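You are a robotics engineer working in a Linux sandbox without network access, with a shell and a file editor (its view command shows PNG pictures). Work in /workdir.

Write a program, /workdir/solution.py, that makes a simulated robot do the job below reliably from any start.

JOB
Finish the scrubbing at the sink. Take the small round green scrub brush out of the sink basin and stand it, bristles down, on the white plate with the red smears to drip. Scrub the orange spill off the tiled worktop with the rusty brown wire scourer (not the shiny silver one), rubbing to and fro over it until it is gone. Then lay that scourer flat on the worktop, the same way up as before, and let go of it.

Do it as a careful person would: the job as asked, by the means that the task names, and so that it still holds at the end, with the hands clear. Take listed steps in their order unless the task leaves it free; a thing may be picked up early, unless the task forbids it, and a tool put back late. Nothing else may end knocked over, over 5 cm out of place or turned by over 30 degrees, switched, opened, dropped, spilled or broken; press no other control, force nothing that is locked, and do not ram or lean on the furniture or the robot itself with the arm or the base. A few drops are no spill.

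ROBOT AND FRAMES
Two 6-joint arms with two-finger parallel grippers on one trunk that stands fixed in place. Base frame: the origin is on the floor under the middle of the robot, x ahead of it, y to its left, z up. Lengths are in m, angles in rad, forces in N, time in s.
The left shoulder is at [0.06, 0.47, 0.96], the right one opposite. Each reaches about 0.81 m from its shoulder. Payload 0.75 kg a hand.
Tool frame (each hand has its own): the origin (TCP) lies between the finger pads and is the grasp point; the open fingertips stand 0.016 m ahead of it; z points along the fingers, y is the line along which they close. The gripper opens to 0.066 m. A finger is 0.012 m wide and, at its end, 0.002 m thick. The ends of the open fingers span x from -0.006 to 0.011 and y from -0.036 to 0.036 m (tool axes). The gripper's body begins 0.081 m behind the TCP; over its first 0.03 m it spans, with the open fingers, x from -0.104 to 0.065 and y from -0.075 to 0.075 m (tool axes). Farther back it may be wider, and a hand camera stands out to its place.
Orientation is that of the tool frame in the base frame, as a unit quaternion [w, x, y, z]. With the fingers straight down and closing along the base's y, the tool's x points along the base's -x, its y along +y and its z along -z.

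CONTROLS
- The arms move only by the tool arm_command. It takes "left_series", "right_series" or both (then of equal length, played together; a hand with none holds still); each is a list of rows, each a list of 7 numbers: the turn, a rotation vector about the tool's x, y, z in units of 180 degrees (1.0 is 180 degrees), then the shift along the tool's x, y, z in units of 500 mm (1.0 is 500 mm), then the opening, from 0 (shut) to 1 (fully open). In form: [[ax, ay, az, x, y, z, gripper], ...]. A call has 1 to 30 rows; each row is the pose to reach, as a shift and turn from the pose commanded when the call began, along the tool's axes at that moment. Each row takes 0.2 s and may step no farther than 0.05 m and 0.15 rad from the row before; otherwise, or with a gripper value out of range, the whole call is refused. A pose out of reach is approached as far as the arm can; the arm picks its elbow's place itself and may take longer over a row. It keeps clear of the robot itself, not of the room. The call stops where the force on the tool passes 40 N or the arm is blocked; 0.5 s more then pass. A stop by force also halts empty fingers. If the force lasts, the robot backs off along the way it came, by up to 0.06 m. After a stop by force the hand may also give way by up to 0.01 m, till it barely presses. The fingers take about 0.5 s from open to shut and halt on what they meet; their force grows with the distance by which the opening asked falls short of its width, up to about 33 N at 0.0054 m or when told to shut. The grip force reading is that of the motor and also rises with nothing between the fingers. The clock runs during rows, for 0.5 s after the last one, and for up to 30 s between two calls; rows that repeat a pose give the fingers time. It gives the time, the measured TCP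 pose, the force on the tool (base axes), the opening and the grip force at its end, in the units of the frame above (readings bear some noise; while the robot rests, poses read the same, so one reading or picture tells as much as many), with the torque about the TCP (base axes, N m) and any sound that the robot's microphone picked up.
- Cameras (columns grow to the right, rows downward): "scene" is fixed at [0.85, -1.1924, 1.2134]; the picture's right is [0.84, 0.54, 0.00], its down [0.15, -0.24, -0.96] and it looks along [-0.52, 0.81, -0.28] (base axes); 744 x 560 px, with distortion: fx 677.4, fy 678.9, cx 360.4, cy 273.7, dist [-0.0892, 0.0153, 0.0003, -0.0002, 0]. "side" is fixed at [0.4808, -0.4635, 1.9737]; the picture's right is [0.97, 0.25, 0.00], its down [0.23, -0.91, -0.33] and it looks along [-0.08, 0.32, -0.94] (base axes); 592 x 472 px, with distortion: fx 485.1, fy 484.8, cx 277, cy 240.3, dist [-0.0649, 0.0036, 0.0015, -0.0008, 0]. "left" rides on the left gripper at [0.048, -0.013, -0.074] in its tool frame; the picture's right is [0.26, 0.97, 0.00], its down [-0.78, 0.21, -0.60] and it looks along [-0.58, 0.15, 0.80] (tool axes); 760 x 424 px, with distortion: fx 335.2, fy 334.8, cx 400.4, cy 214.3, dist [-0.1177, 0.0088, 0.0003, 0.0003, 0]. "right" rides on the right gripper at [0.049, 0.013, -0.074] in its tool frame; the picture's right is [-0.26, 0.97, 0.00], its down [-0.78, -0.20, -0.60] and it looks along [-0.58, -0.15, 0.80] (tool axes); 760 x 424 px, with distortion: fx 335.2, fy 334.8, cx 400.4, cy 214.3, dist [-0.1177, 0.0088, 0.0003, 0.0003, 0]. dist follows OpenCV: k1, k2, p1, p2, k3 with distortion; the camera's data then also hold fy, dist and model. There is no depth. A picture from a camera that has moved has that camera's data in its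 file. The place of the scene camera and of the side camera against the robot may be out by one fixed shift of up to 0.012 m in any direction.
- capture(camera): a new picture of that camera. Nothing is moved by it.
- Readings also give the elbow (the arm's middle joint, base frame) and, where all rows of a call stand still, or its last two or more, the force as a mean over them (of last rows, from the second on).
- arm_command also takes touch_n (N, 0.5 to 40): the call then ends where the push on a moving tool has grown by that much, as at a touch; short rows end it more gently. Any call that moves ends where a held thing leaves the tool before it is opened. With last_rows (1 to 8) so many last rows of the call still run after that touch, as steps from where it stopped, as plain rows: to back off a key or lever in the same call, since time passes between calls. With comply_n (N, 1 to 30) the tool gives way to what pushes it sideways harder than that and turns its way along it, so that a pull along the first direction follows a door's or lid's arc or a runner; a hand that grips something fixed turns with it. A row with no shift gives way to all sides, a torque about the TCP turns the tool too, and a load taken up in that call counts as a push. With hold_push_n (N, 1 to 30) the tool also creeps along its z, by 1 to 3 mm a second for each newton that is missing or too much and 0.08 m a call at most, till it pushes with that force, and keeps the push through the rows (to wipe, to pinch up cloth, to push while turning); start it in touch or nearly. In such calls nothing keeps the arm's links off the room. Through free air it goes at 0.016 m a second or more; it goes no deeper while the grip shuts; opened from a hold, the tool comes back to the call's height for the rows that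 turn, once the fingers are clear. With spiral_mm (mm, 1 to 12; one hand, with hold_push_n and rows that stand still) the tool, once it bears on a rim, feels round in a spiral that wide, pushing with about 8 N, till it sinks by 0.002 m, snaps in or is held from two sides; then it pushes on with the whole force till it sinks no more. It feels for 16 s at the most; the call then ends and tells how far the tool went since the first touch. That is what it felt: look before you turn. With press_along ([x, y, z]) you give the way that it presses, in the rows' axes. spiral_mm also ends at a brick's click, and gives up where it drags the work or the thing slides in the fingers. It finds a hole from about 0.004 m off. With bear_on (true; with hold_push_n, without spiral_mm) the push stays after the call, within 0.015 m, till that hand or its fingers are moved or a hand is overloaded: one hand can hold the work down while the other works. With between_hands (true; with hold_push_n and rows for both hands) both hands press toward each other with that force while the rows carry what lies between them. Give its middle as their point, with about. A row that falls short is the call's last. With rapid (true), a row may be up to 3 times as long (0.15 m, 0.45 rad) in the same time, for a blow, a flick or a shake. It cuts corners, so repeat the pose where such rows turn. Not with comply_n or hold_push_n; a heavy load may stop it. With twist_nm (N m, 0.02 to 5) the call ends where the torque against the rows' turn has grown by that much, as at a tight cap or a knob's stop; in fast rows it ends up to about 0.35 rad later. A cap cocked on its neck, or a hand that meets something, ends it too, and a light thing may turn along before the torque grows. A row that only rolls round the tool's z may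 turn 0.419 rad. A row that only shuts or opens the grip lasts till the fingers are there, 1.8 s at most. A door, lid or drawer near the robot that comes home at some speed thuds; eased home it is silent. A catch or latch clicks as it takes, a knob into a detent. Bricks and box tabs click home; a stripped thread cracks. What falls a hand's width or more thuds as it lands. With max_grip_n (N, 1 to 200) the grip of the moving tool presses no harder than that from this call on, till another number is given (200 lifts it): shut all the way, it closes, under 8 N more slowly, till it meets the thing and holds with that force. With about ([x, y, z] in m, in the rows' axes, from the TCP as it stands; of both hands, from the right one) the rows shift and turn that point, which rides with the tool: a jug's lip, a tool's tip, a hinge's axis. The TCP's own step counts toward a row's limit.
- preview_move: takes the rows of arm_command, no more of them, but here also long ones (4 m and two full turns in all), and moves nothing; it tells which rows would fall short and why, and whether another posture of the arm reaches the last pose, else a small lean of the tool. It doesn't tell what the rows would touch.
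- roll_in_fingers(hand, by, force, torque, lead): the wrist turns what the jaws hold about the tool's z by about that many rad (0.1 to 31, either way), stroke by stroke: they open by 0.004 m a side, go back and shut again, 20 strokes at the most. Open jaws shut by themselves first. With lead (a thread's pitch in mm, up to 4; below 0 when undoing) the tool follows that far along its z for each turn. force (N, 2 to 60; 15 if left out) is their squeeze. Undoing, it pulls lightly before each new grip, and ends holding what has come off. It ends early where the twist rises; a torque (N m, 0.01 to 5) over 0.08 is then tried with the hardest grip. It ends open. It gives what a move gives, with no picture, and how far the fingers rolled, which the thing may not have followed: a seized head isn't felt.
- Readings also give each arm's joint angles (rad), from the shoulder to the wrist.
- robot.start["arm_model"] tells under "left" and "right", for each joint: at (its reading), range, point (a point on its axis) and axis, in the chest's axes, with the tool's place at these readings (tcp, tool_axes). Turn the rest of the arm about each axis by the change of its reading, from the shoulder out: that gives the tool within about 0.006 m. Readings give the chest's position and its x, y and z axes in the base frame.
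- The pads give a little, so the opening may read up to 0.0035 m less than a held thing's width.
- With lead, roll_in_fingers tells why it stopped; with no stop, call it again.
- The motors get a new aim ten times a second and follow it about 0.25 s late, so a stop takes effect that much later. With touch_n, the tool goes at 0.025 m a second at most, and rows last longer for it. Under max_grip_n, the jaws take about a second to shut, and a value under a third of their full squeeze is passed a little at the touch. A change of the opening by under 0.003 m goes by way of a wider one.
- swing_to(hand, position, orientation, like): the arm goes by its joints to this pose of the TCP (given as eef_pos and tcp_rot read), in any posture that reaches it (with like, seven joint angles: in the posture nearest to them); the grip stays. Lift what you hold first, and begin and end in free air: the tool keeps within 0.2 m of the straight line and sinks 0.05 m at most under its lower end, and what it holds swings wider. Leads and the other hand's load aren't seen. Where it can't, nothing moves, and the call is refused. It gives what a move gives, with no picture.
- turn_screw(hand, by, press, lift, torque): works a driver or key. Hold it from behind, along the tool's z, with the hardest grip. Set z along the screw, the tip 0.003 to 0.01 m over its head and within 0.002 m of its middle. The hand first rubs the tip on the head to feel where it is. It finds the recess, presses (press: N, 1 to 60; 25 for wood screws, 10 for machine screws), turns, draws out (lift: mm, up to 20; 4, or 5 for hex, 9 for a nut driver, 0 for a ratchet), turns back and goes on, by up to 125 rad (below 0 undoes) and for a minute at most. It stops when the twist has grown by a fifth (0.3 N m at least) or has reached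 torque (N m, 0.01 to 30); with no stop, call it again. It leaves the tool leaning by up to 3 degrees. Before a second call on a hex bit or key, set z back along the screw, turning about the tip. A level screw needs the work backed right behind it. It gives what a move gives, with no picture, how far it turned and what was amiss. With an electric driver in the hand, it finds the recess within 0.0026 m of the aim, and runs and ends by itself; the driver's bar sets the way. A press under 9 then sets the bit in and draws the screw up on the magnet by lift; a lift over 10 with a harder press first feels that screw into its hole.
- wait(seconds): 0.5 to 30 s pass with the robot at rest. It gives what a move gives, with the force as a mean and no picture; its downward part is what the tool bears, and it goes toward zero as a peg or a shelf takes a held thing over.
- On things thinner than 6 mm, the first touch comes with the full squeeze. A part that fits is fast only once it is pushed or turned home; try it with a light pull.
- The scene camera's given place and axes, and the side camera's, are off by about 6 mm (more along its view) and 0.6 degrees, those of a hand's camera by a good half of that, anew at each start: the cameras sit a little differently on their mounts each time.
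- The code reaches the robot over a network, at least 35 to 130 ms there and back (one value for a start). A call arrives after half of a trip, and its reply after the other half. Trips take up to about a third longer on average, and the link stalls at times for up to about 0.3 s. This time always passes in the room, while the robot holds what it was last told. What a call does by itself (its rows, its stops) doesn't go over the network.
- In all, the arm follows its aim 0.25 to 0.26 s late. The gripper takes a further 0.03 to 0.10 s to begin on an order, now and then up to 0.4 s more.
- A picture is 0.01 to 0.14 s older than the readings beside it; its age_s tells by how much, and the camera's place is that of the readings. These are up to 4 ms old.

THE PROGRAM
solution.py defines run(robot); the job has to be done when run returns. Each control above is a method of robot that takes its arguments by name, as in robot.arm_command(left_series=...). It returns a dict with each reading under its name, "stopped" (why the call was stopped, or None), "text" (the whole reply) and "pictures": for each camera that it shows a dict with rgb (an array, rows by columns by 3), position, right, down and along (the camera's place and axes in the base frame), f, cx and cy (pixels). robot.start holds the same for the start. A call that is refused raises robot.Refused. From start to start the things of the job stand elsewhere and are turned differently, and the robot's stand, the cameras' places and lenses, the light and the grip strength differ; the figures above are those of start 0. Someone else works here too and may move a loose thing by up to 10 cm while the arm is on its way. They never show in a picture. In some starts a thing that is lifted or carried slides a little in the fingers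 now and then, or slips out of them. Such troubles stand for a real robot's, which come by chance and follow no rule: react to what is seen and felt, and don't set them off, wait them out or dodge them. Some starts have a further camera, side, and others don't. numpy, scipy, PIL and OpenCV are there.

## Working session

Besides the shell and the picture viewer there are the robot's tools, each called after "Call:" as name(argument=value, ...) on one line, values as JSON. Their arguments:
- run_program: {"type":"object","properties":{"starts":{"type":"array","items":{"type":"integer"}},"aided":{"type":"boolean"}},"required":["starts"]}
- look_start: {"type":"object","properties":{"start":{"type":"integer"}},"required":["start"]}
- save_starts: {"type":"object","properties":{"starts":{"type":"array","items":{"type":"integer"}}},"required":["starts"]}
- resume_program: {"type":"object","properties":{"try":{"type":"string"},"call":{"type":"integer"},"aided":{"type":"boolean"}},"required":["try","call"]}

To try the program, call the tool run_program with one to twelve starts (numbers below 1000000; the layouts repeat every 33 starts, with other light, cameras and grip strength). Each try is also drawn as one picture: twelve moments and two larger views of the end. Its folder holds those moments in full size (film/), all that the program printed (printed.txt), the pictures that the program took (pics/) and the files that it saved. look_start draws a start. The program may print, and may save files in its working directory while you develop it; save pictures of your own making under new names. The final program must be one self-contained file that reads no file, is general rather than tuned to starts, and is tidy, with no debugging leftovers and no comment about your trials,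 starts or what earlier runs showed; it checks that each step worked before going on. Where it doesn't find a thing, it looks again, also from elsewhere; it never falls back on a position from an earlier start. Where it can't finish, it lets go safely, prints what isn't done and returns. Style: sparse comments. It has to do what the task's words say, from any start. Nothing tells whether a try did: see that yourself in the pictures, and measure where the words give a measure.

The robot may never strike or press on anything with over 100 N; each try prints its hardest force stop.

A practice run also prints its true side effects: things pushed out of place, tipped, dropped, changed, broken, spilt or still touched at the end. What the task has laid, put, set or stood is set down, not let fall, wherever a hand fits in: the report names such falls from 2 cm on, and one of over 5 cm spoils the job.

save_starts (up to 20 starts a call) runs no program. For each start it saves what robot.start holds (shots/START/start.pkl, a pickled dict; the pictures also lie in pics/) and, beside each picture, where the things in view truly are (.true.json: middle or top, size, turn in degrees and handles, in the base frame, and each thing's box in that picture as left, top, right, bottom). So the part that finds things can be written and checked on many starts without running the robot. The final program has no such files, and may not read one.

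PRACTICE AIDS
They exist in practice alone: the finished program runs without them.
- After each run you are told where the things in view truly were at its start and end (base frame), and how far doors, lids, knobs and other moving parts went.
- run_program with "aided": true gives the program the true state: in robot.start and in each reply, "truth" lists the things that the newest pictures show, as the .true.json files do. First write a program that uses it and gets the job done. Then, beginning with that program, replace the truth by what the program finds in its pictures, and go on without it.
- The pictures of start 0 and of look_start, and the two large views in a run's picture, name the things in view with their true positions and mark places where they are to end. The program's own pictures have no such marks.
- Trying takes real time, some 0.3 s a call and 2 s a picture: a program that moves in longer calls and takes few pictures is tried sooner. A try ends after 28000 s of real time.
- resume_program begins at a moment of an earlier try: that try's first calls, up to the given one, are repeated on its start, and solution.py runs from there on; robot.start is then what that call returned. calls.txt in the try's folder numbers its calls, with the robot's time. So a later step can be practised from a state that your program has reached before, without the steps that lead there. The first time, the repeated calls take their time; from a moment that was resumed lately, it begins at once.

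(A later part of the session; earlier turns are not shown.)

```bash
cd /workdir; ls; ls runs | tail -20; wc -l src/*.py; cat src/70_scrubjob.py
```

```text
__pycache__
dev
old
pics
runs
shots
solution.py
src
start0
029_start1
029_start15
029_start32
029_start4
030_start15
030_start2
030_start32
030_start8
031_start15
031_start3
031_start32
031_start8
032_start101
032_start102
032_start104
032_start105
032_start106
032_start107
032_start109
032_start110
  104 src/00_head.py
   74 src/10_view.py
   52 src/15_blobs.py
  300 src/20_arm.py
   60 src/30_brush.py
   73 src/31_white.py
   68 src/32_scourer.py
   37 src/33_spill.py
  122 src/40_plan.py
  104 src/50_kitchen.py
  134 src/60_brushjob.py
  249 src/70_scrubjob.py
   15 src/90_run.py
 1392 total
class ScrubJob:
    """The scourer is wider than the open jaws, so they slide on and off it sideways while the other hand stops it."""

    def __init__(self, kitchen):
        self.kitchen = kitchen
        self.arm, self.helper = kitchen.worker, kitchen.helper
        self.lag, self.seat = 0.005, 0.0
        self.meeting = self.mismatch = self.cells = None
        # The height at which each TCP reads when its fingertips touch the worktop.
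        self.levels = {self.arm: WORKTOP_Z + FINGERTIP, self.helper: WORKTOP_Z + FINGERTIP}

    def seek(self, expected):
        kitchen = self.kitchen
        around = kitchen.sink.corner + np.array([[0.04, 0.33], [-0.02, 0.15], [0.1, 0.5], [0.25, 0.35]])
        for place in [*expected, *around]:
            view = kitchen.look_at(kitchen.nearer(place), at_height(place, SCOURER_Z), 0.3)
            scourer = find_scourer(view, place, 0.22)
            if scourer is not None:
                return scourer
        raise Failed('the rusty scourer was not found')

    def watch(self, arm, guess, reach):
        view = arm.look()
        view.position -= UP * (self.levels[arm] - FINGERTIP - WORKTOP_Z)
        scourer = find_scourer(view, guess, reach)
        if scourer is None:
            raise Failed('the scourer is no longer where it was')
        return scourer

    def land(self, arm, spot, axes):
        arm.settle(at_height(spot, WORKTOP_Z + 0.06), axes, 0.005)
        arm.shift(at_height(spot, self.levels[arm] + 0.01) - arm.position, step=0.015)
        if self.kitchen.sink.margin(spot) > 0.02:
            if not arm.touch_down(WORKTOP_Z + FINGERTIP):
                raise Failed('the fingers did not get down to the worktop')
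            self.levels[arm] = arm.position[2]

    def skim(self, arm, places, yaws, height, step=0.03):
        """Along the worktop, with the fingertips that far above it."""
        spots = [at_height(place, self.levels[arm] - self.lag + height) for place in places]
        return arm.through([(spot, arm.upright(spot, yaw)) for spot, yaw in zip(spots, np.broadcast_to(yaws, len(spots)))], step)

    def back_off(self, arm, way):
        arm.through([(arm.aim + way + rise * UP, arm.aim_axes) for rise in (0.003, 0.07)], 0.015)

    def push_plate(self, goal):
        kitchen = self.kitchen
        arm, yaw, back = plan_push([self.arm], kitchen.plate, goal, PLATE_RADIUS, [], blind=True)
        behind = (PLATE_RADIUS + 0.002) * back - attitude(yaw) @ TIP
        spot = at_height(kitchen.plate + behind[:2], WORKTOP_Z + 0.07) + 0.025 * back
        arm.travel(spot, arm.upright(spot, yaw), kitchen.room, ROAM_Z)
        self.land(arm, spot, arm.upright(spot, yaw))
        self.skim(arm, np.array([kitchen.plate, goal]) + behind[:2], yaw, 0.004, 0.006)
        self.back_off(arm, 0.025 * back)

    def bare_spill(self):
        """Where the spill runs under the plate, ease that to just beyond its first place."""
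        kitchen, spill = self.kitchen, self.kitchen.spill
        goal = spill.plate + PLATE_NUDGE * unit(spill.plate - spill.middle)
        for _ in range(4):
            kitchen.park(self.arm)
            view = kitchen.overlook()
            if apart(kitchen.plate, goal) < 0.012 or apart(spill.cells, kitchen.plate).min() > PLATE_RADIUS + 0.018:
                bare = Spill(view, kitchen.plate)
                kitchen.spill = bare if bare.whole and apart(bare.middle, spill.middle) < 0.03 else spill
                self.cells = kitchen.spill.cells
                return
            self.push_plate(goal)
        raise Failed('the plate could not be moved off the spill')

    def herd(self, arm, scourer, place, yaw, back):
        """Set the open fingers down behind the scourer and push it to the place."""
        kitchen = self.kitchen
        kitchen.make_way(arm)
        above = at_height(scourer + 0.025 * back, WORKTOP_Z + 0.08)
        arm.travel(above, arm.upright(above, yaw), kitchen.room, CARRY_Z)
        seen = self.watch(arm, scourer, 0.04)
        if apart(seen, scourer) > 0.03:
            raise Failed('the scourer has been moved')
        spot = seen + 0.045 * back
        self.land(arm, spot, arm.upright(spot, yaw))
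        goal = place if apart(scourer, place) > 0.025 else seen - 0.005 * back
        course = skirt(np.linspace(seen, goal, 6)[:, :2], kitchen.plate, 0.055)
        self.skim(arm, course + 0.025 * back[:2], yaw, GRIP_LEVEL, 0.015)

    def fetch(self, scourer):
        """Bring it, before the worker's open fingers, to where both hands reach it. Returns the worker's yaw."""
        kitchen, arm = self.kitchen, self.arm
        for _ in range(4):
            place, yaw = plan_meeting(arm, self.helper, kitchen.sink, kitchen.plate, scourer)
            in_line = unit(scourer - place) @ level(yaw) > 0.75
            within_reach = arm.reaches(scourer + 0.04 * level(yaw) + 0.04 * UP, attitude(yaw))
            if apart(scourer, place) < 0.025 or (in_line and within_reach):
                self.herd(arm, scourer, place, yaw, level(yaw))
                return yaw
            pusher, yaw, back = plan_push((arm, self.helper), scourer, place, 0.035, [kitchen.plate])
            self.herd(pusher, scourer, place, yaw, back)
            self.back_off(pusher, 0.02 * back)
            scourer = self.watch(pusher, place, 0.06)
        raise Failed('the scourer would not be pushed within reach')

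    def ahead(self, yaw):
        """How far the scourer's middle lies before the worker's pads."""
        pads = self.arm.position + self.arm.axes @ PAD
        offset = (pads - self.watch(self.arm, pads, 0.06)) @ turn(UP * yaw)
        if abs(offset[1]) > 0.015:
            raise Failed('the scourer has got away sideways')
        return offset[0]

    def lower_tips(self, place, height):
        """Bring the helper's fingertips down on the place from above."""
        helper, axes = self.helper, self.helper.aim_axes
        position = at_height(place, WORKTOP_Z + height) - axes @ TIP
        helper.move(position + 0.025 * UP, then=0.33)
        helper.settle(position + 0.02 * UP, axes, 0.005)
        for _ in range(3):
            if helper.position[2] > position[2] + 0.002:
                helper.shift((position - helper.position) * UP, step=0.01)

    def set_stop(self, yaw):
        """Hold the helper's fingertips just beyond the scourer, aimed by its own camera."""
        helper, axes, back = self.helper, attitude(yaw, STOP_TILT), level(yaw)
        guess = at_height(self.arm.position + self.arm.axes @ PAD - self.ahead(yaw) * back, SCOURER_Z)
        helper.travel(guess - (STOP_GAP + 0.03) * back + 0.035 * UP - axes @ TIP, axes, self.kitchen.room, ROAM_Z)
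        scourer = sight_scourer(helper.look(), guess)
        if scourer is None:
            raise Failed('the helping hand does not see the scourer')
        self.meeting, self.mismatch = (self.arm.position, yaw), scourer - guess
        self.lower_tips(scourer - STOP_GAP * back, 0.016)

    def hover(self):
        """Bring the worker's fingertips to the height at which they grip."""
        for _ in range(6):
            rise = self.levels[self.arm] + GRIP_LEVEL - self.arm.position[2]
            if abs(rise) < 0.0017:
                return
            self.arm.shift(0.8 * rise * UP)

    def slide(self, yaw):
        """Drive the open fingers along the stopped scourer, past its middle, since it springs back."""
        arm, helper, start = self.arm, self.helper, self.arm.aim
        for depth in (0.0045, 0.009, 0.014):
            while (ahead := self.ahead(yaw)) > -depth:
                if apart(arm.aim, start) > 0.1:
                    raise Failed('the scourer was not stopped')
                if ahead > 0.017:
                    self.hover()
                arm.shift(-np.clip(0.8 * ahead + 0.002, 0.004, 0.018) * level(yaw), step=0.005)
            self.meeting = arm.position, yaw
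            self.mismatch = helper.position + helper.axes @ TIP + (DENTED_RADIUS + ahead) * level(yaw) - arm.position
            arm.shift(0.03 * level(yaw), step=0.01)
            self.seat = self.ahead(yaw)
            if self.seat < 0.006:
                return
        raise Failed('the scourer did not stay between the fingers')

    def grip(self, scourer):
        yaw = self.fetch(scourer)
        self.hover()
        self.set_stop(yaw)
        try:
            self.slide(yaw)
        finally:
            self.helper.shift(0.04 * UP - 0.05 * level(yaw), step=0.015, then=OPEN)
        self.hover()
        self.arm.jaws(SHUT)
        self.check_hold()

    def check_hold(self):
        if self.arm.width < 0.012:
            raise Failed('the scourer is not in the fingers')

    def take_to(self, place, yaw):
        arm = self.arm
        first_yaw = np.arctan2(-arm.aim_axes[1, 0], -arm.aim_axes[0, 0])
        course = np.linspace(np.r_[arm.aim[:2], first_yaw], np.r_[place[:2], yaw], int(apart(arm.aim, place) / 0.027) + 2)[1:]
        self.skim(arm, skirt(course[:, :2], self.kitchen.plate, 0.025), course[:, 2], 0.003)
        self.check_hold()

    def rub(self, gap):
        kitchen, arm = self.kitchen, self.arm
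        for lane in plan_lanes(arm, self.cells, kitchen.sink, kitchen.plate, gap):
            yaw = arm.bearing(lane[0])
            if apart(arm.aim, arm.shoulder) > apart(lane[0], arm.shoulder) - 0.005:
                self.take_to(lane[0] - 0.012 * heading(yaw), yaw)
            self.take_to(lane[0], yaw)
            strokes = np.concatenate([lane[1:], lane[::-1]] * 2)
            self.skim(arm, strokes, arm.bearing(strokes.T), 0.0)
            self.check_hold()
            self.lag += np.clip(arm.position[2] - self.levels[arm] - 0.003, -0.001, 0.004)

    def scrub(self):
        """Rub, and let the helper look at what is left, for as long as that gets less."""
        kitchen = self.kitchen
        self.helper.travel(*kitchen.lookout, kitchen.room, ROAM_Z)
        for gap in (0.025, 0.02, 0.015, 0.015):
            before = len(self.cells)
            self.rub(gap)
            aside = kitchen.spill.middle + [-0.01, 0.07 * self.arm.outward]
            self.take_to(aside, self.arm.bearing(aside))
            self.cells = kitchen.spill.residue(kitchen.overlook())
            if len(self.cells) == 0 or len(self.cells) > 0.9 * before:
                return

    def lay(self):
        """Where it was gripped, the helper holds it down while the opened fingers draw off it."""
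        arm, helper = self.arm, self.helper
        place, yaw = self.meeting
        self.take_to(place, yaw)
        arm.jaws(OPEN)
        aside, axes, low = attitude(yaw, -ASIDE_TILT), attitude(yaw, STOP_TILT), arm.aim
        for height in (0.026, 0.022, 0.018):
            arm.move(low, aside)
            top = at_height(arm.position + self.mismatch + (0.006 - self.seat) * level(yaw), WORKTOP_Z + 0.07)
            helper.travel(top - 0.05 * level(yaw) - axes @ TIP, axes, self.kitchen.room, ROAM_Z)
            helper.jaws(0.33)
            self.lower_tips(top, height)
            arm.look()
            arm.shift(-0.08 * aside[:, 2], step=0.012)
            arm.shift(-0.03 * aside[:, 2])
            helper.shift(0.05 * UP - 0.02 * level(yaw), step=0.012)
            helper.shift(0.03 * UP - 0.06 * level(yaw), then=OPEN)
            if find_scourer(arm.look(), arm.position, 0.025, arm.position[2]) is None:
                return
        arm.move(low)
        raise Failed('the scourer sticks in the fingers')

    def let_go(self):
        """Returns where the fingers left the worktop."""
        if self.arm.width > 0.012:
            self.lay()
            return self.meeting[0]
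        self.arm.shift(0.06 * UP, step=0.015, then=OPEN)
        return self.arm.position

    def do(self):
        self.bare_spill()
        scourer = self.seek([])
        for _ in range(5):
            self.meeting = None
            try:
                self.grip(scourer)
                self.scrub()
            except Failed as trouble:
                print(f'Trying again: {trouble}.')
            scourer = self.seek([scourer if self.meeting is None else self.let_go()])
            if len(self.cells) == 0:
                return
        raise Failed('some of the spill is left')
```

```bash
cd /workdir; cat src/00_head.py src/20_arm.py src/50_kitchen.py src/90_run.py
```

```text
"""Stand the scrub brush on the plate, scrub the spill away and lay the scourer down."""
import itertools

import cv2
import numpy as np
from scipy.optimize import least_squares
from scipy.spatial.transform import Rotation

UP = np.array([0.0, 0.0, 1.0])
FINGERS_DOWN = np.diag([-1.0, 1.0, -1.0])

# The robot.
UPPER_ARM, FOREARM, HAND = 0.306, 0.3, 0.2
WRIST_REACH = 0.59
SHOULDER_DRAG = 0.026
FULL_OPENING = 0.066
OPEN, SHUT = 1.0, 0.0
FINGERTIP = 0.016
PAD = np.array([0.003, 0.0, 0.0])
TIP = np.array([0.004, 0.0, FINGERTIP])
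EYE = np.array([0.0485, -0.013, -0.074])
TIP_CORNERS = np.array([[0.009, -0.0338, FINGERTIP], [0.009, 0.0338, FINGERTIP]])
HAND_SPHERES = np.array(
    [[x, y, -0.096, 0.016] for x in (-0.02, 0.02) for y in (-0.06, 0.0, 0.06)]
    + [[0.0, -0.045, -0.06, 0.022], [0.0, 0.045, -0.06, 0.022], [0.05, 0.0, -0.08, 0.018],
       [-0.082, 0.0, -0.112, 0.03], [0.0, 0.0, -0.14, 0.03], [0.0, 0.0, -0.2, 0.028]])

CARRY_Z = 0.985
ROAM_Z = 1.02
STOP_TILT, ASIDE_TILT = 0.95, 0.45
STOP_GAP = 0.055
GRIP_LEVEL = 0.0055
PLATE_NUDGE = 0.025

# The furniture's sizes; those of the sink count from its near left corner.
WORKTOP_Z = 0.903
RIM_Z = 0.915
BASIN_Z = 0.696
BASIN_MIDDLE = np.array([0.24, -0.33])
BASIN_HALF = np.array([0.193, 0.28])
SPOUT = np.array([0.268, -0.335, 1.155])
LEDGE = np.array([0.034, -0.038])
FRONT_EDGE = -0.14
FRONT_STEP = np.array([-0.05, 0.095])

# The things' sizes; outlines are (height, radius).
BRUSH_HALF = np.array([0.0325, 0.029])
BRUSH_GRIP_HEIGHT = 0.028
BRUSH_CAP = [(0.031, 0.985), (0.034, 0.98), (0.038, 0.95), (0.042, 0.895), (0.049, 0.765), (0.0525, 0.62), (0.054, 0.2)]
BRUSH_BAND = [(0.02, 1.0), (0.0308, 1.0)]
PLATE_RADIUS = 0.0993
PLATE_HEIGHT = 0.02
WELL_Z = WORKTOP_Z + 0.005
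SCOURER_RADIUS, DENTED_RADIUS = 0.037, 0.031
SCOURER_Z = WORKTOP_Z + 0.0175


class Failed(Exception):
    """A step could not be done."""


def turn(vector):
    return Rotation.from_rotvec(vector).as_matrix()


def turn_of(matrix):
    return Rotation.from_matrix(matrix).as_rotvec()


def attitude(yaw, tilt=0.0, lean=0.0):
    """Tool axes: fingers down, tilted forward about the closing line, which itself slopes by lean."""
    angles = np.stack(np.broadcast_arrays(yaw, lean, np.negative(tilt)), -1)
    return Rotation.from_euler('ZXY', angles.reshape(-1, 3)).as_matrix().reshape(angles.shape + (3,)) @ FINGERS_DOWN


def at_height(point, z):
    return np.array([point[0], point[1], z])


def unit(vector):
    return vector / np.maximum(np.linalg.norm(vector, axis=-1, keepdims=True), 1e-9)


def heading(angle):
    return np.stack([np.cos(angle), np.sin(angle)], -1)


def level(angle):
    return np.stack([np.cos(angle), np.sin(angle), np.zeros_like(angle)], -1)


def apart(a, b):
    return np.linalg.norm(np.asarray(a)[..., :2] - np.asarray(b)[..., :2], axis=-1)


def box_distance(points, middle, half, radius):
    """Signed distance from a rounded rectangle, negative inside."""
    beyond = np.abs(points[..., :2] - middle) - half + radius
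    return np.linalg.norm(np.maximum(beyond, 0), axis=-1) + np.minimum(beyond.max(-1), 0) - radius


def lathe(outline, count=48):
    ring = heading(np.linspace(0, 2 * np.pi, count, endpoint=False))
    return np.concatenate([np.c_[ring * radius, np.full(count, z)] for z, radius in outline])
def find_tip_corners(view, position, axes):
    """Pixels of the open fingertips' corners, or None where they don't stand out."""
    bright = cv2.GaussianBlur(view.rgb.max(-1).astype(np.float32), (0, 0), 0.7)
    corners, half, zoom = [], 36, 3
    for corner in TIP_CORNERS:
        u, v = view.project(position + axes @ (corner - [0.005, 0, 0])).astype(int) - half
        patch = cv2.resize(bright[v:v + 2 * half, u:u + 2 * half], None, fx=zoom, fy=zoom,
                           interpolation=cv2.INTER_CUBIC)
        dark, light = np.percentile(patch, [3, 70])
        fingers = blobs(patch < dark + 0.4 * (light - dark), 100)
        if light < 1.6 * dark + 15 or not fingers:
            return None
        pixels = (cv2.convexHull(outline_of(fingers[0]))[:, 0] + 0.5) / zoom - 0.5 + [u, v]
        rays = view.rays(pixels) @ axes
        eye = (view.position - position) @ axes
        points = eye + rays * (FINGERTIP - eye[2]) / rays[:, 2:]
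        pixel = pixels[np.argmax(points[:, 0] - 0.6 * np.sign(corner[1]) * points[:, 1])]
        if np.abs(pixel - [u + half, v + half]).max() > half - 2:
            return None
        corners.append(pixel)
    return np.array(corners)


def camera_shift(view, position, axes):
    """How far a hand's camera sits from its given place (tool axes), told by the fingertips."""
    corners = find_tip_corners(view, position, axes)
    if corners is None:
        return None
    fit = least_squares(lambda shift: np.r_[
        (view.project(position + (TIP_CORNERS - shift) @ axes.T) - corners).ravel(), shift / 0.004],
        np.zeros(3), x_scale=0.001)
    return fit.x if fit.cost < 12 else None


def finger_mask(view, position, axes, width):
    """The part of a hand camera's picture that the fingers cover."""
    mask = np.zeros(view.hidden.shape, np.uint8)
    tip = np.array([[0.009, 0.0008, 0.016], [0.009, 0.003, 0.016], [-0.001, 0.003, 0.016], [-0.001, 0.0008, 0.016]])
    root = np.array([[0.019, 0.003, -0.05], [0.027, 0.036, -0.05], [-0.02, 0.036, -0.05], [-0.02, 0.003, -0.05]])
    finger = np.concatenate([tip + (root - tip) * along for along in np.linspace(0, 1.4, 29)])
    for sign in (-1, 1):
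        points = (finger + [0, width / 2, 0]) * [1, sign, 1]
        pixels = view.project(position + points @ axes.T)
        cv2.fillConvexPoly(mask, cv2.convexHull(pixels[pixels[:, 0] > -1e3].astype(np.int32)), 1)
    return mask > 0


class Arm:
    """One arm, moved by poses in the base frame."""

    def __init__(self, robot, side):
        self.robot, self.side = robot, side
        self.reading = robot.start
        self.outward = 1 if side == 'left' else -1
        self.shoulder = np.array(robot.start['arm_model'][side]['point'][1]) + robot.start['chest position']
        self.aim, self.commanded_axes, self.lift = self.position, self.read_axes, 0.0
        self.opening = OPEN
        self.camera_shifts, self.skews = [], []
        self.calibrate(View(robot.start['pictures'][side]))

    @property
    def position(self):
        return np.array(self.reading[self.side + '_eef_pos'])

    @property
    def read_axes(self):
        return Rotation.from_quat(np.roll(self.reading[self.side + '_tcp_rot'], -1)).as_matrix()

    @property
    def axes(self):
        return turn(self.skew(self.position)) @ self.read_axes

    @property
    def aim_axes(self):
        return turn(self.skew(self.aim)) @ self.commanded_axes

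    @property
    def width(self):
        return self.reading[self.side + '_grip_width']

    def bearing(self, point):
        return np.arctan2(point[1] - self.shoulder[1], point[0] - self.shoulder[0])

    def swivel(self, position, axes):
        """The hand's yaw, counted from the arm's own plane."""
        return np.angle((axes[..., 1, 1] - 1j * axes[..., 0, 1]) / np.exp(1j * self.bearing(position)))

    def skew(self, position):
        """The hand's true turn against its readings, which stays the same in the arm's own plane."""
        roll, pitch, yaw = np.median(self.skews, axis=0) if self.skews else np.zeros(3)
        across = unit(np.cross(UP, position - self.shoulder))
        return roll * np.cross(across, UP) + pitch * across + yaw * UP

    def posture(self, position, axes):
        """Elbow, wrist and whether the pose is well within reach; also for arrays of poses."""
        fingers = unit(axes[..., 2] - np.cross(self.skew(position), axes[..., 2]))
        wrist = position - HAND * fingers
        span = wrist - self.shoulder
        length = np.linalg.norm(span, axis=-1, keepdims=True)
        across = unit(np.cross(UP, span))
        along = (length ** 2 + UPPER_ARM ** 2 - FOREARM ** 2) / (2 * length)
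        rise = np.sqrt(np.maximum(UPPER_ARM ** 2 - along ** 2, 0))
        elbow = self.shoulder + (along * span + rise * np.cross(span, across)) / length
        forearm = unit(wrist - elbow)
        bend = np.arccos(np.clip((forearm * fingers).sum(-1), -1, 1))
        hinge = unit(np.cross(forearm, fingers))
        reached = ((length[..., 0] < WRIST_REACH) & (apart(wrist, self.shoulder) > 0.14)
                   & (bend > 0.2) & (bend < 2.1)
                   & ((hinge * across).sum(-1) > -0.1) & ((hinge * axes[..., 1]).sum(-1) > -0.8))
        return elbow, wrist, reached

    def reaches(self, position, axes):
        return self.posture(position, axes)[2]

    def upright(self, position, yaw):
        """Tool axes with the fingers as nearly straight down as the reach allows."""
        hinge = np.cross(np.r_[heading(self.bearing(position)), 0], UP)
        axes = turn(hinge * np.arange(0, 0.6, 0.015)[:, None]) @ attitude(yaw)
        reached = self.reaches(position, axes)
        return axes[np.argmax(reached) if reached.any() else -1]

    def clearance(self, position, axes, distance):
        """Least gap between the hand or forearm and the room, whose distance function is given."""
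        elbow, wrist, _ = self.posture(position, axes)
        hand = position[..., None, :] + np.einsum('...ij,kj->...ki', axes, HAND_SPHERES[:, :3])
        along = np.linspace(0.05, 1, 14)
        forearm = wrist[..., None, :] + (elbow - wrist)[..., None, :] * along[:, None]
        return np.minimum((distance(hand) - HAND_SPHERES[:, 3]).min(-1),
                          (distance(forearm) - np.where(along < 0.4, 0.025, 0.017)).min(-1))

    def look(self):
        return self.calibrate(View(self.robot.capture(camera=self.side)['pictures'][self.side]))

    def calibrate(self, view):
        position, axes = self.position, self.read_axes
        wide_open = self.width > FULL_OPENING - 0.0008
        shift = camera_shift(view, position, axes) if wide_open and len(self.camera_shifts) < 7 else None
        if shift is not None:
            self.camera_shifts.append(shift)
        if self.camera_shifts:
            view.position += axes @ np.median(self.camera_shifts, axis=0)
        view.hidden |= finger_mask(view, position, axes, self.width)
        view.pivot, view.slack = position, 0.018 if len(self.skews) > 2 else 0.04
        skew = self.skew(position)
        view.correct(skew)
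        rotation = view.square_up() if wide_open and position[2] > CARRY_Z else None
        if rotation is not None:
            self.skews.append((skew + rotation) @ turn(UP * self.bearing(position)))
        view.slack = 0.018
        return view

    def cover(self, view):
        """The part of another camera's picture that this arm and what it holds may hide."""
        position, axes = self.position, self.axes
        elbow, wrist, _ = self.posture(position, axes)
        centres = np.r_[position + HAND_SPHERES[:, :3] @ axes.T, np.linspace(wrist, elbow, 12),
                        [position - 0.035 * axes[:, 2], position]]
        radii = np.r_[HAND_SPHERES[:, 3] + 0.012, np.full(12, 0.03), 0.045, 0.048]
        mask = np.zeros(view.hidden.shape, np.uint8)
        for pixel, depth, radius in zip(view.project(centres), view.local(centres)[:, 2], radii):
            if depth > 0.05:
                cv2.circle(mask, pixel.astype(int).tolist(), int(view.focal[0] * radius / depth), 1, -1)
        return mask > 0

    def lifted(self, position, axes, lift):
        swing = turn(lift * unit(np.cross(position - self.shoulder, UP)))
        return self.shoulder + swing @ (position - self.shoulder), swing @ axes

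    def lifts(self, poses):
        """By what angle to lead the shoulder, which drags while it rises."""
        elbows = np.array([self.posture(*pose)[0] - self.shoulder for pose in [(self.aim, self.aim_axes), *poses]])
        slopes = np.arctan2(elbows[:, 2], (elbows * level(self.bearing(np.array([self.aim] + [p for p, _ in poses]).T))).sum(1))
        return list(itertools.accumulate(np.diff(slopes), lambda lift, rise: np.clip(lift + 2 * rise, 0, SHOULDER_DRAG),
                                         initial=self.lift))[1:]

    def play(self, poses, then=None, **options):
        """One row for each pose, then maybe a new opening. Returns why it ended early, or None."""
        for first in range(0, len(poses), 30):
            lifts = self.lifts(poses[first:first + 30])
            part = [(position, turn(-self.skew(position)) @ axes) for position, axes in poses[first:first + 30]]
            origin, frame = self.lifted(self.aim, self.commanded_axes, self.lift)
            orders = [self.lifted(*pose, lift) for pose, lift in zip(part, lifts)]
            rows = [np.r_[turn_of(frame.T @ axes) / np.pi, (position - origin) @ frame / 0.5, self.opening].tolist()
                    for position, axes in orders]
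            if then is not None and first + 30 >= len(poses):
                self.opening = rows[-1][-1] = then
            self.reading = self.robot.arm_command(**{self.side + '_series': rows}, **options)
            why = self.reading['stopped'] or ('out of reach' if 'out of reach' in self.reading['text'] else None)
            if why is None:
                (self.aim, self.commanded_axes), self.lift = part[-1], lifts[-1]
                continue
            if "row's line" in why:
                way = unit(orders[-1][0] - origin)
                self.aim, self.commanded_axes = origin + way * (way @ (self.position - origin)), orders[-1][1]
            else:
                self.aim, self.commanded_axes = self.position, self.read_axes
            self.lift = 0.0
            return why
        return None

    def poses(self, waypoints, step):
        """Straight lines from the aim through (position, axes) waypoints, kept within the arm's length."""
        poses, start, start_axes = [], self.aim, self.aim_axes
        for position, axes in waypoints:
            rotation = turn_of(axes @ start_axes.T)
            count = int(np.ceil(max(np.linalg.norm(position - start) / step, np.linalg.norm(rotation) / 0.11) - 1e-6))
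            for share in np.linspace(0, 1, count + 1)[1:]:
                between, between_axes = start + (position - start) * share, turn(rotation * share) @ start_axes
                span = self.posture(between, between_axes)[1] - self.shoulder
                poses.append((between - unit(span) * max(np.linalg.norm(span) - 0.6, 0), between_axes))
            start, start_axes = position, axes
        return poses or [(start, start_axes)]

    def through(self, waypoints, step=0.03, rest=0, **options):
        poses = self.poses(waypoints, step)
        return self.play(poses + poses[-1:] * rest, **options)

    def move(self, position, axes=None, **options):
        return self.through([(position, self.aim_axes if axes is None else axes)], **options)

    def shift(self, offset, **options):
        return self.move(self.aim + offset, **options)

    def jaws(self, opening):
        return self.move(self.aim, then=opening)

    def settle(self, position, axes, tolerance=0.0015, **options):
        """Bring the measured pose, which the soft joints leave off the aim, to the one asked."""
        for _ in range(3):
            error = position - self.position
            if np.linalg.norm(error) < tolerance:
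                break
            why = self.move(self.aim + error, axes @ self.axes.T @ self.aim_axes, step=0.015, **options)
            if why:
                return why
        return None

    def travel(self, position, axes, room, height):
        """Up to the height, across and down; drawn in or straightened where the room or the reach needs it."""
        def above(point, frame):
            frames = frame, attitude(self.bearing(point) + self.swivel(point, frame), 0.1)
            return [(at_height(point[:2] - inward * heading(self.bearing(point)), max(point[2], height)), frame)
                    for frame in frames for inward in (0, 0.04, 0.08, 0.12)]

        def route(first, last):
            yaws = [self.bearing(point) + self.swivel(point, frame) for point, frame in (first, last)]
            unwind = [((first[0] + last[0]) / 2, attitude(np.mean(yaws)))] if np.ptp(yaws) > 2.4 else []
            return [first, *unwind, last, (position, axes)]

        def cost(first, last):
            places, frames = map(np.array, zip(*self.poses(route(first, last), 0.02)))
            gap = np.minimum(self.clearance(places, frames, room), room(places) - 0.02)
            turning = np.linalg.norm(first[1] - self.aim_axes) + np.linalg.norm(last[1] - axes)
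            return ((0.2 + (np.maximum(0.035 - gap, 0) / 0.01) ** 2 + 1.0 * ~self.reaches(places, frames)).sum()
                    + 2 * (turning > 0.01))

        for step in (0.03 if self.opening == OPEN else 0.018, 0.012):
            firsts, lasts = above(self.aim, self.aim_axes), above(position, axes)
            last = min(lasts, key=lambda last: cost(firsts[0], last))
            first = min(firsts, key=lambda first: cost(first, last))
            last = min(lasts, key=lambda last: cost(first, last))
            why = self.through(route(first, last), step)
            if why is None or np.linalg.norm(self.position - position) < 0.02:
                return
            if 'left the tool' in why:
                raise Failed(f'the {self.side} hand lost what it held')
        raise Failed(f'the {self.side} arm stopped on its way: {why}')

    def viewpoint(self, point, distance, room, lowest, slant):
        """A pose from which the camera sees the point between the fingers, slant off their line."""
        swivel, tilt, scale = (values.ravel() for values in np.meshgrid(
            np.arange(-1.5, 1.51, 0.15), np.arange(-0.6, 0.81, 0.1), np.arange(0.7, 2.01, 0.1)))
        axes = attitude(self.bearing(point) + swivel, tilt)
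        eye = EYE * [1, self.outward, 1]
        sight = axes @ np.r_[-np.sin(slant) * unit(eye[:2]), np.cos(slant)]
        position = point - sight * distance * scale[:, None] - axes @ eye
        gap = self.clearance(position, axes, room)
        over_rim = point - sight * max(RIM_Z - point[2], 0) / -np.minimum(sight[:, 2:], -0.1)
        if point[2] < WORKTOP_Z - 0.05:
            gap = np.minimum(gap, room(over_rim) + 0.01)
        cost = (swivel ** 2 + ((tilt + 0.1) / 0.6) ** 2 + (np.log(scale) / 0.3) ** 2
                + (np.maximum(0.05 - gap, 0) / 0.01) ** 2)
        cost[~self.reaches(position, axes) | (position[:, 2] < lowest)] = np.inf
        best = np.argmin(cost)
        if cost[best] > 20:
            raise Failed(f'the {self.side} hand has no view of the place')
        return position[best], axes[best]

    def touch_down(self, expected):
        """Lower the hand till it no longer follows; True if that is near the expected height of the TCP."""
        missed = 0.0
        while (height := self.position[2]) > expected - 0.02:
            step = np.clip(0.5 * (height - expected), 0.004, 0.02)
            why = self.shift(-step * UP, step=0.005)
            sunk = height - self.position[2]
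            missed = 0.0 if sunk > 0.6 * step else missed + step - sunk
            near = self.position[2] < expected + 0.012
            if why or missed > (0.006 if near else 0.025):
                return near
        return False
class Kitchen:
    """The two arms, and where they have found the sink, the plate and the spill."""

    def __init__(self, robot):
        self.robot = robot
        self.left, self.right = Arm(robot, 'left'), Arm(robot, 'right')
        self.worker = self.helper = None
        self.sink = self.plate = self.spill = self.lookout = None
        # What to add to places seen from the helper's lookout to get them as the worker sees them.
        self.mismatch = np.zeros(3)

    def room(self, points):
        if self.sink is None:
            return np.minimum(points[..., 2] - RIM_Z, np.maximum(0.58 - points[..., 0], 1.12 - points[..., 2]))
        return self.sink.distance(points)

    def fixed_views(self):
        for camera in ('side', 'scene'):
            if camera in self.robot.start['pictures']:
                yield View(self.robot.capture(camera=camera)['pictures'][camera])

    def other(self, arm):
        return self.right if arm is self.left else self.left

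    def nearer(self, place):
        return min((self.left, self.right), key=lambda arm: apart(arm.shoulder, place))

    def park(self, arm):
        place = at_height(arm.shoulder + [0.25, 0, 0], 1.08)
        if np.linalg.norm(arm.position - place) > 0.03:
            arm.travel(place, attitude(0), self.room, ROAM_Z)

    def make_way(self, arm):
        other = self.other(arm)
        if other.outward * (other.shoulder[1] - other.position[1]) > 0.05:
            self.park(other)

    def look_at(self, arm, point, distance, lowest=ROAM_Z):
        pose = arm.viewpoint(point, distance, self.room, lowest, 0.47)
        self.make_way(arm)
        arm.travel(*pose, self.room, lowest)
        return arm.look()

    def seek_white(self, arm, edge, guesses, distance, name):
        for guess in guesses:
            for _ in range(3):
                view = self.look_at(arm, at_height(guess, RIM_Z), distance)
                place, share = edge.locate(view, guess)
                if share > 0.45 and apart(place, guess) < 0.05:
                    return place, view
                if share < 0.2:
                    break
                guess = place
        raise Failed(f'the {name} was not found')

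    def find_plate(self):
        guesses = self.plate + np.array([[0, 0], [-0.08, 0.05], [0, -0.08]])
        self.plate, view = self.seek_white(self.worker, plate_edge(self.sink), guesses, 0.24, 'plate')
        return view

    def overlook(self):
        """The helper's picture from its lookout, which also tells where the plate is now."""
        for rise in (0.0, 0.04):
            position, axes = self.lookout
            self.helper.travel(position - rise * axes[:, 2], axes, self.room, ROAM_Z)
            view = self.helper.look()
            view.position, view.pivot = view.position + self.mismatch, view.pivot + self.mismatch
            view.hidden |= self.worker.cover(view)
            plate, share = plate_edge(self.sink).locate(view, self.plate)
            if share > 0.25:
                self.plate = plate
                return view
        raise Failed('the plate is not in sight')

    def survey(self):
        self.park(self.left)
        ahead = np.array([[0.42, -0.1], [0.42, -0.3], [0.42, 0.1]])
        hints = (sink_edge().locate(view, ahead[0])[0] for view in self.fixed_views())
        corner, view = self.seek_white(self.right, sink_edge(), itertools.chain(hints, ahead), 0.3, 'sink')
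        self.sink = Sink(corner)
        self.plate, _ = plate_edge(self.sink).locate(view, corner + [0.15, 0.2])
        self.worker = self.nearer(self.plate - [0, 0.02])
        self.helper = self.other(self.worker)
        self.find_spill(Spill(view, self.plate).middle)

    def find_spill(self, guess):
        def room(points):
            return np.minimum(self.room(points), np.minimum(apart(points, guess), apart(points, plate)) - 0.12)

        for distance, beside in zip((0.38, 0.42, 0.46, 0.46), ([-0.15, 0], [0, 0.15], [0.15, 0], [0, 0])):
            self.find_plate()
            self.park(self.worker)
            plate = self.plate
            between = at_height(0.65 * guess + 0.35 * plate, WORKTOP_Z)
            self.lookout = self.helper.viewpoint(between, distance, room, 1.09, 0.7)
            self.overlook()
            if apart(plate, self.plate) < 0.05:
                self.mismatch[:2] += plate - self.plate
                self.spill = Spill(self.overlook(), self.plate)
                if self.spill.found and self.spill.whole:
                    return
                guess = self.spill.middle if self.spill.found else plate + beside
        raise Failed('the spill was not found')

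def run(robot):
    kitchen = Kitchen(robot)
    steps = [('standing the brush on the plate', BrushJob), ('scrubbing the spill away and laying the scourer flat', ScrubJob)]
    try:
        kitchen.survey()
        while steps:
            steps[0][1](kitchen).do()
            steps.pop(0)
    except (Failed, robot.Refused) as trouble:
        print(f'Not done: {"; ".join(name for name, _ in steps)} ({trouble}).')
    for arm in sorted((kitchen.left, kitchen.right), key=lambda arm: -arm.position[2]):
        try:
            kitchen.park(arm)
        except (Failed, robot.Refused) as trouble:
            print(f'The {arm.side} hand is not drawn back ({trouble}).')
```

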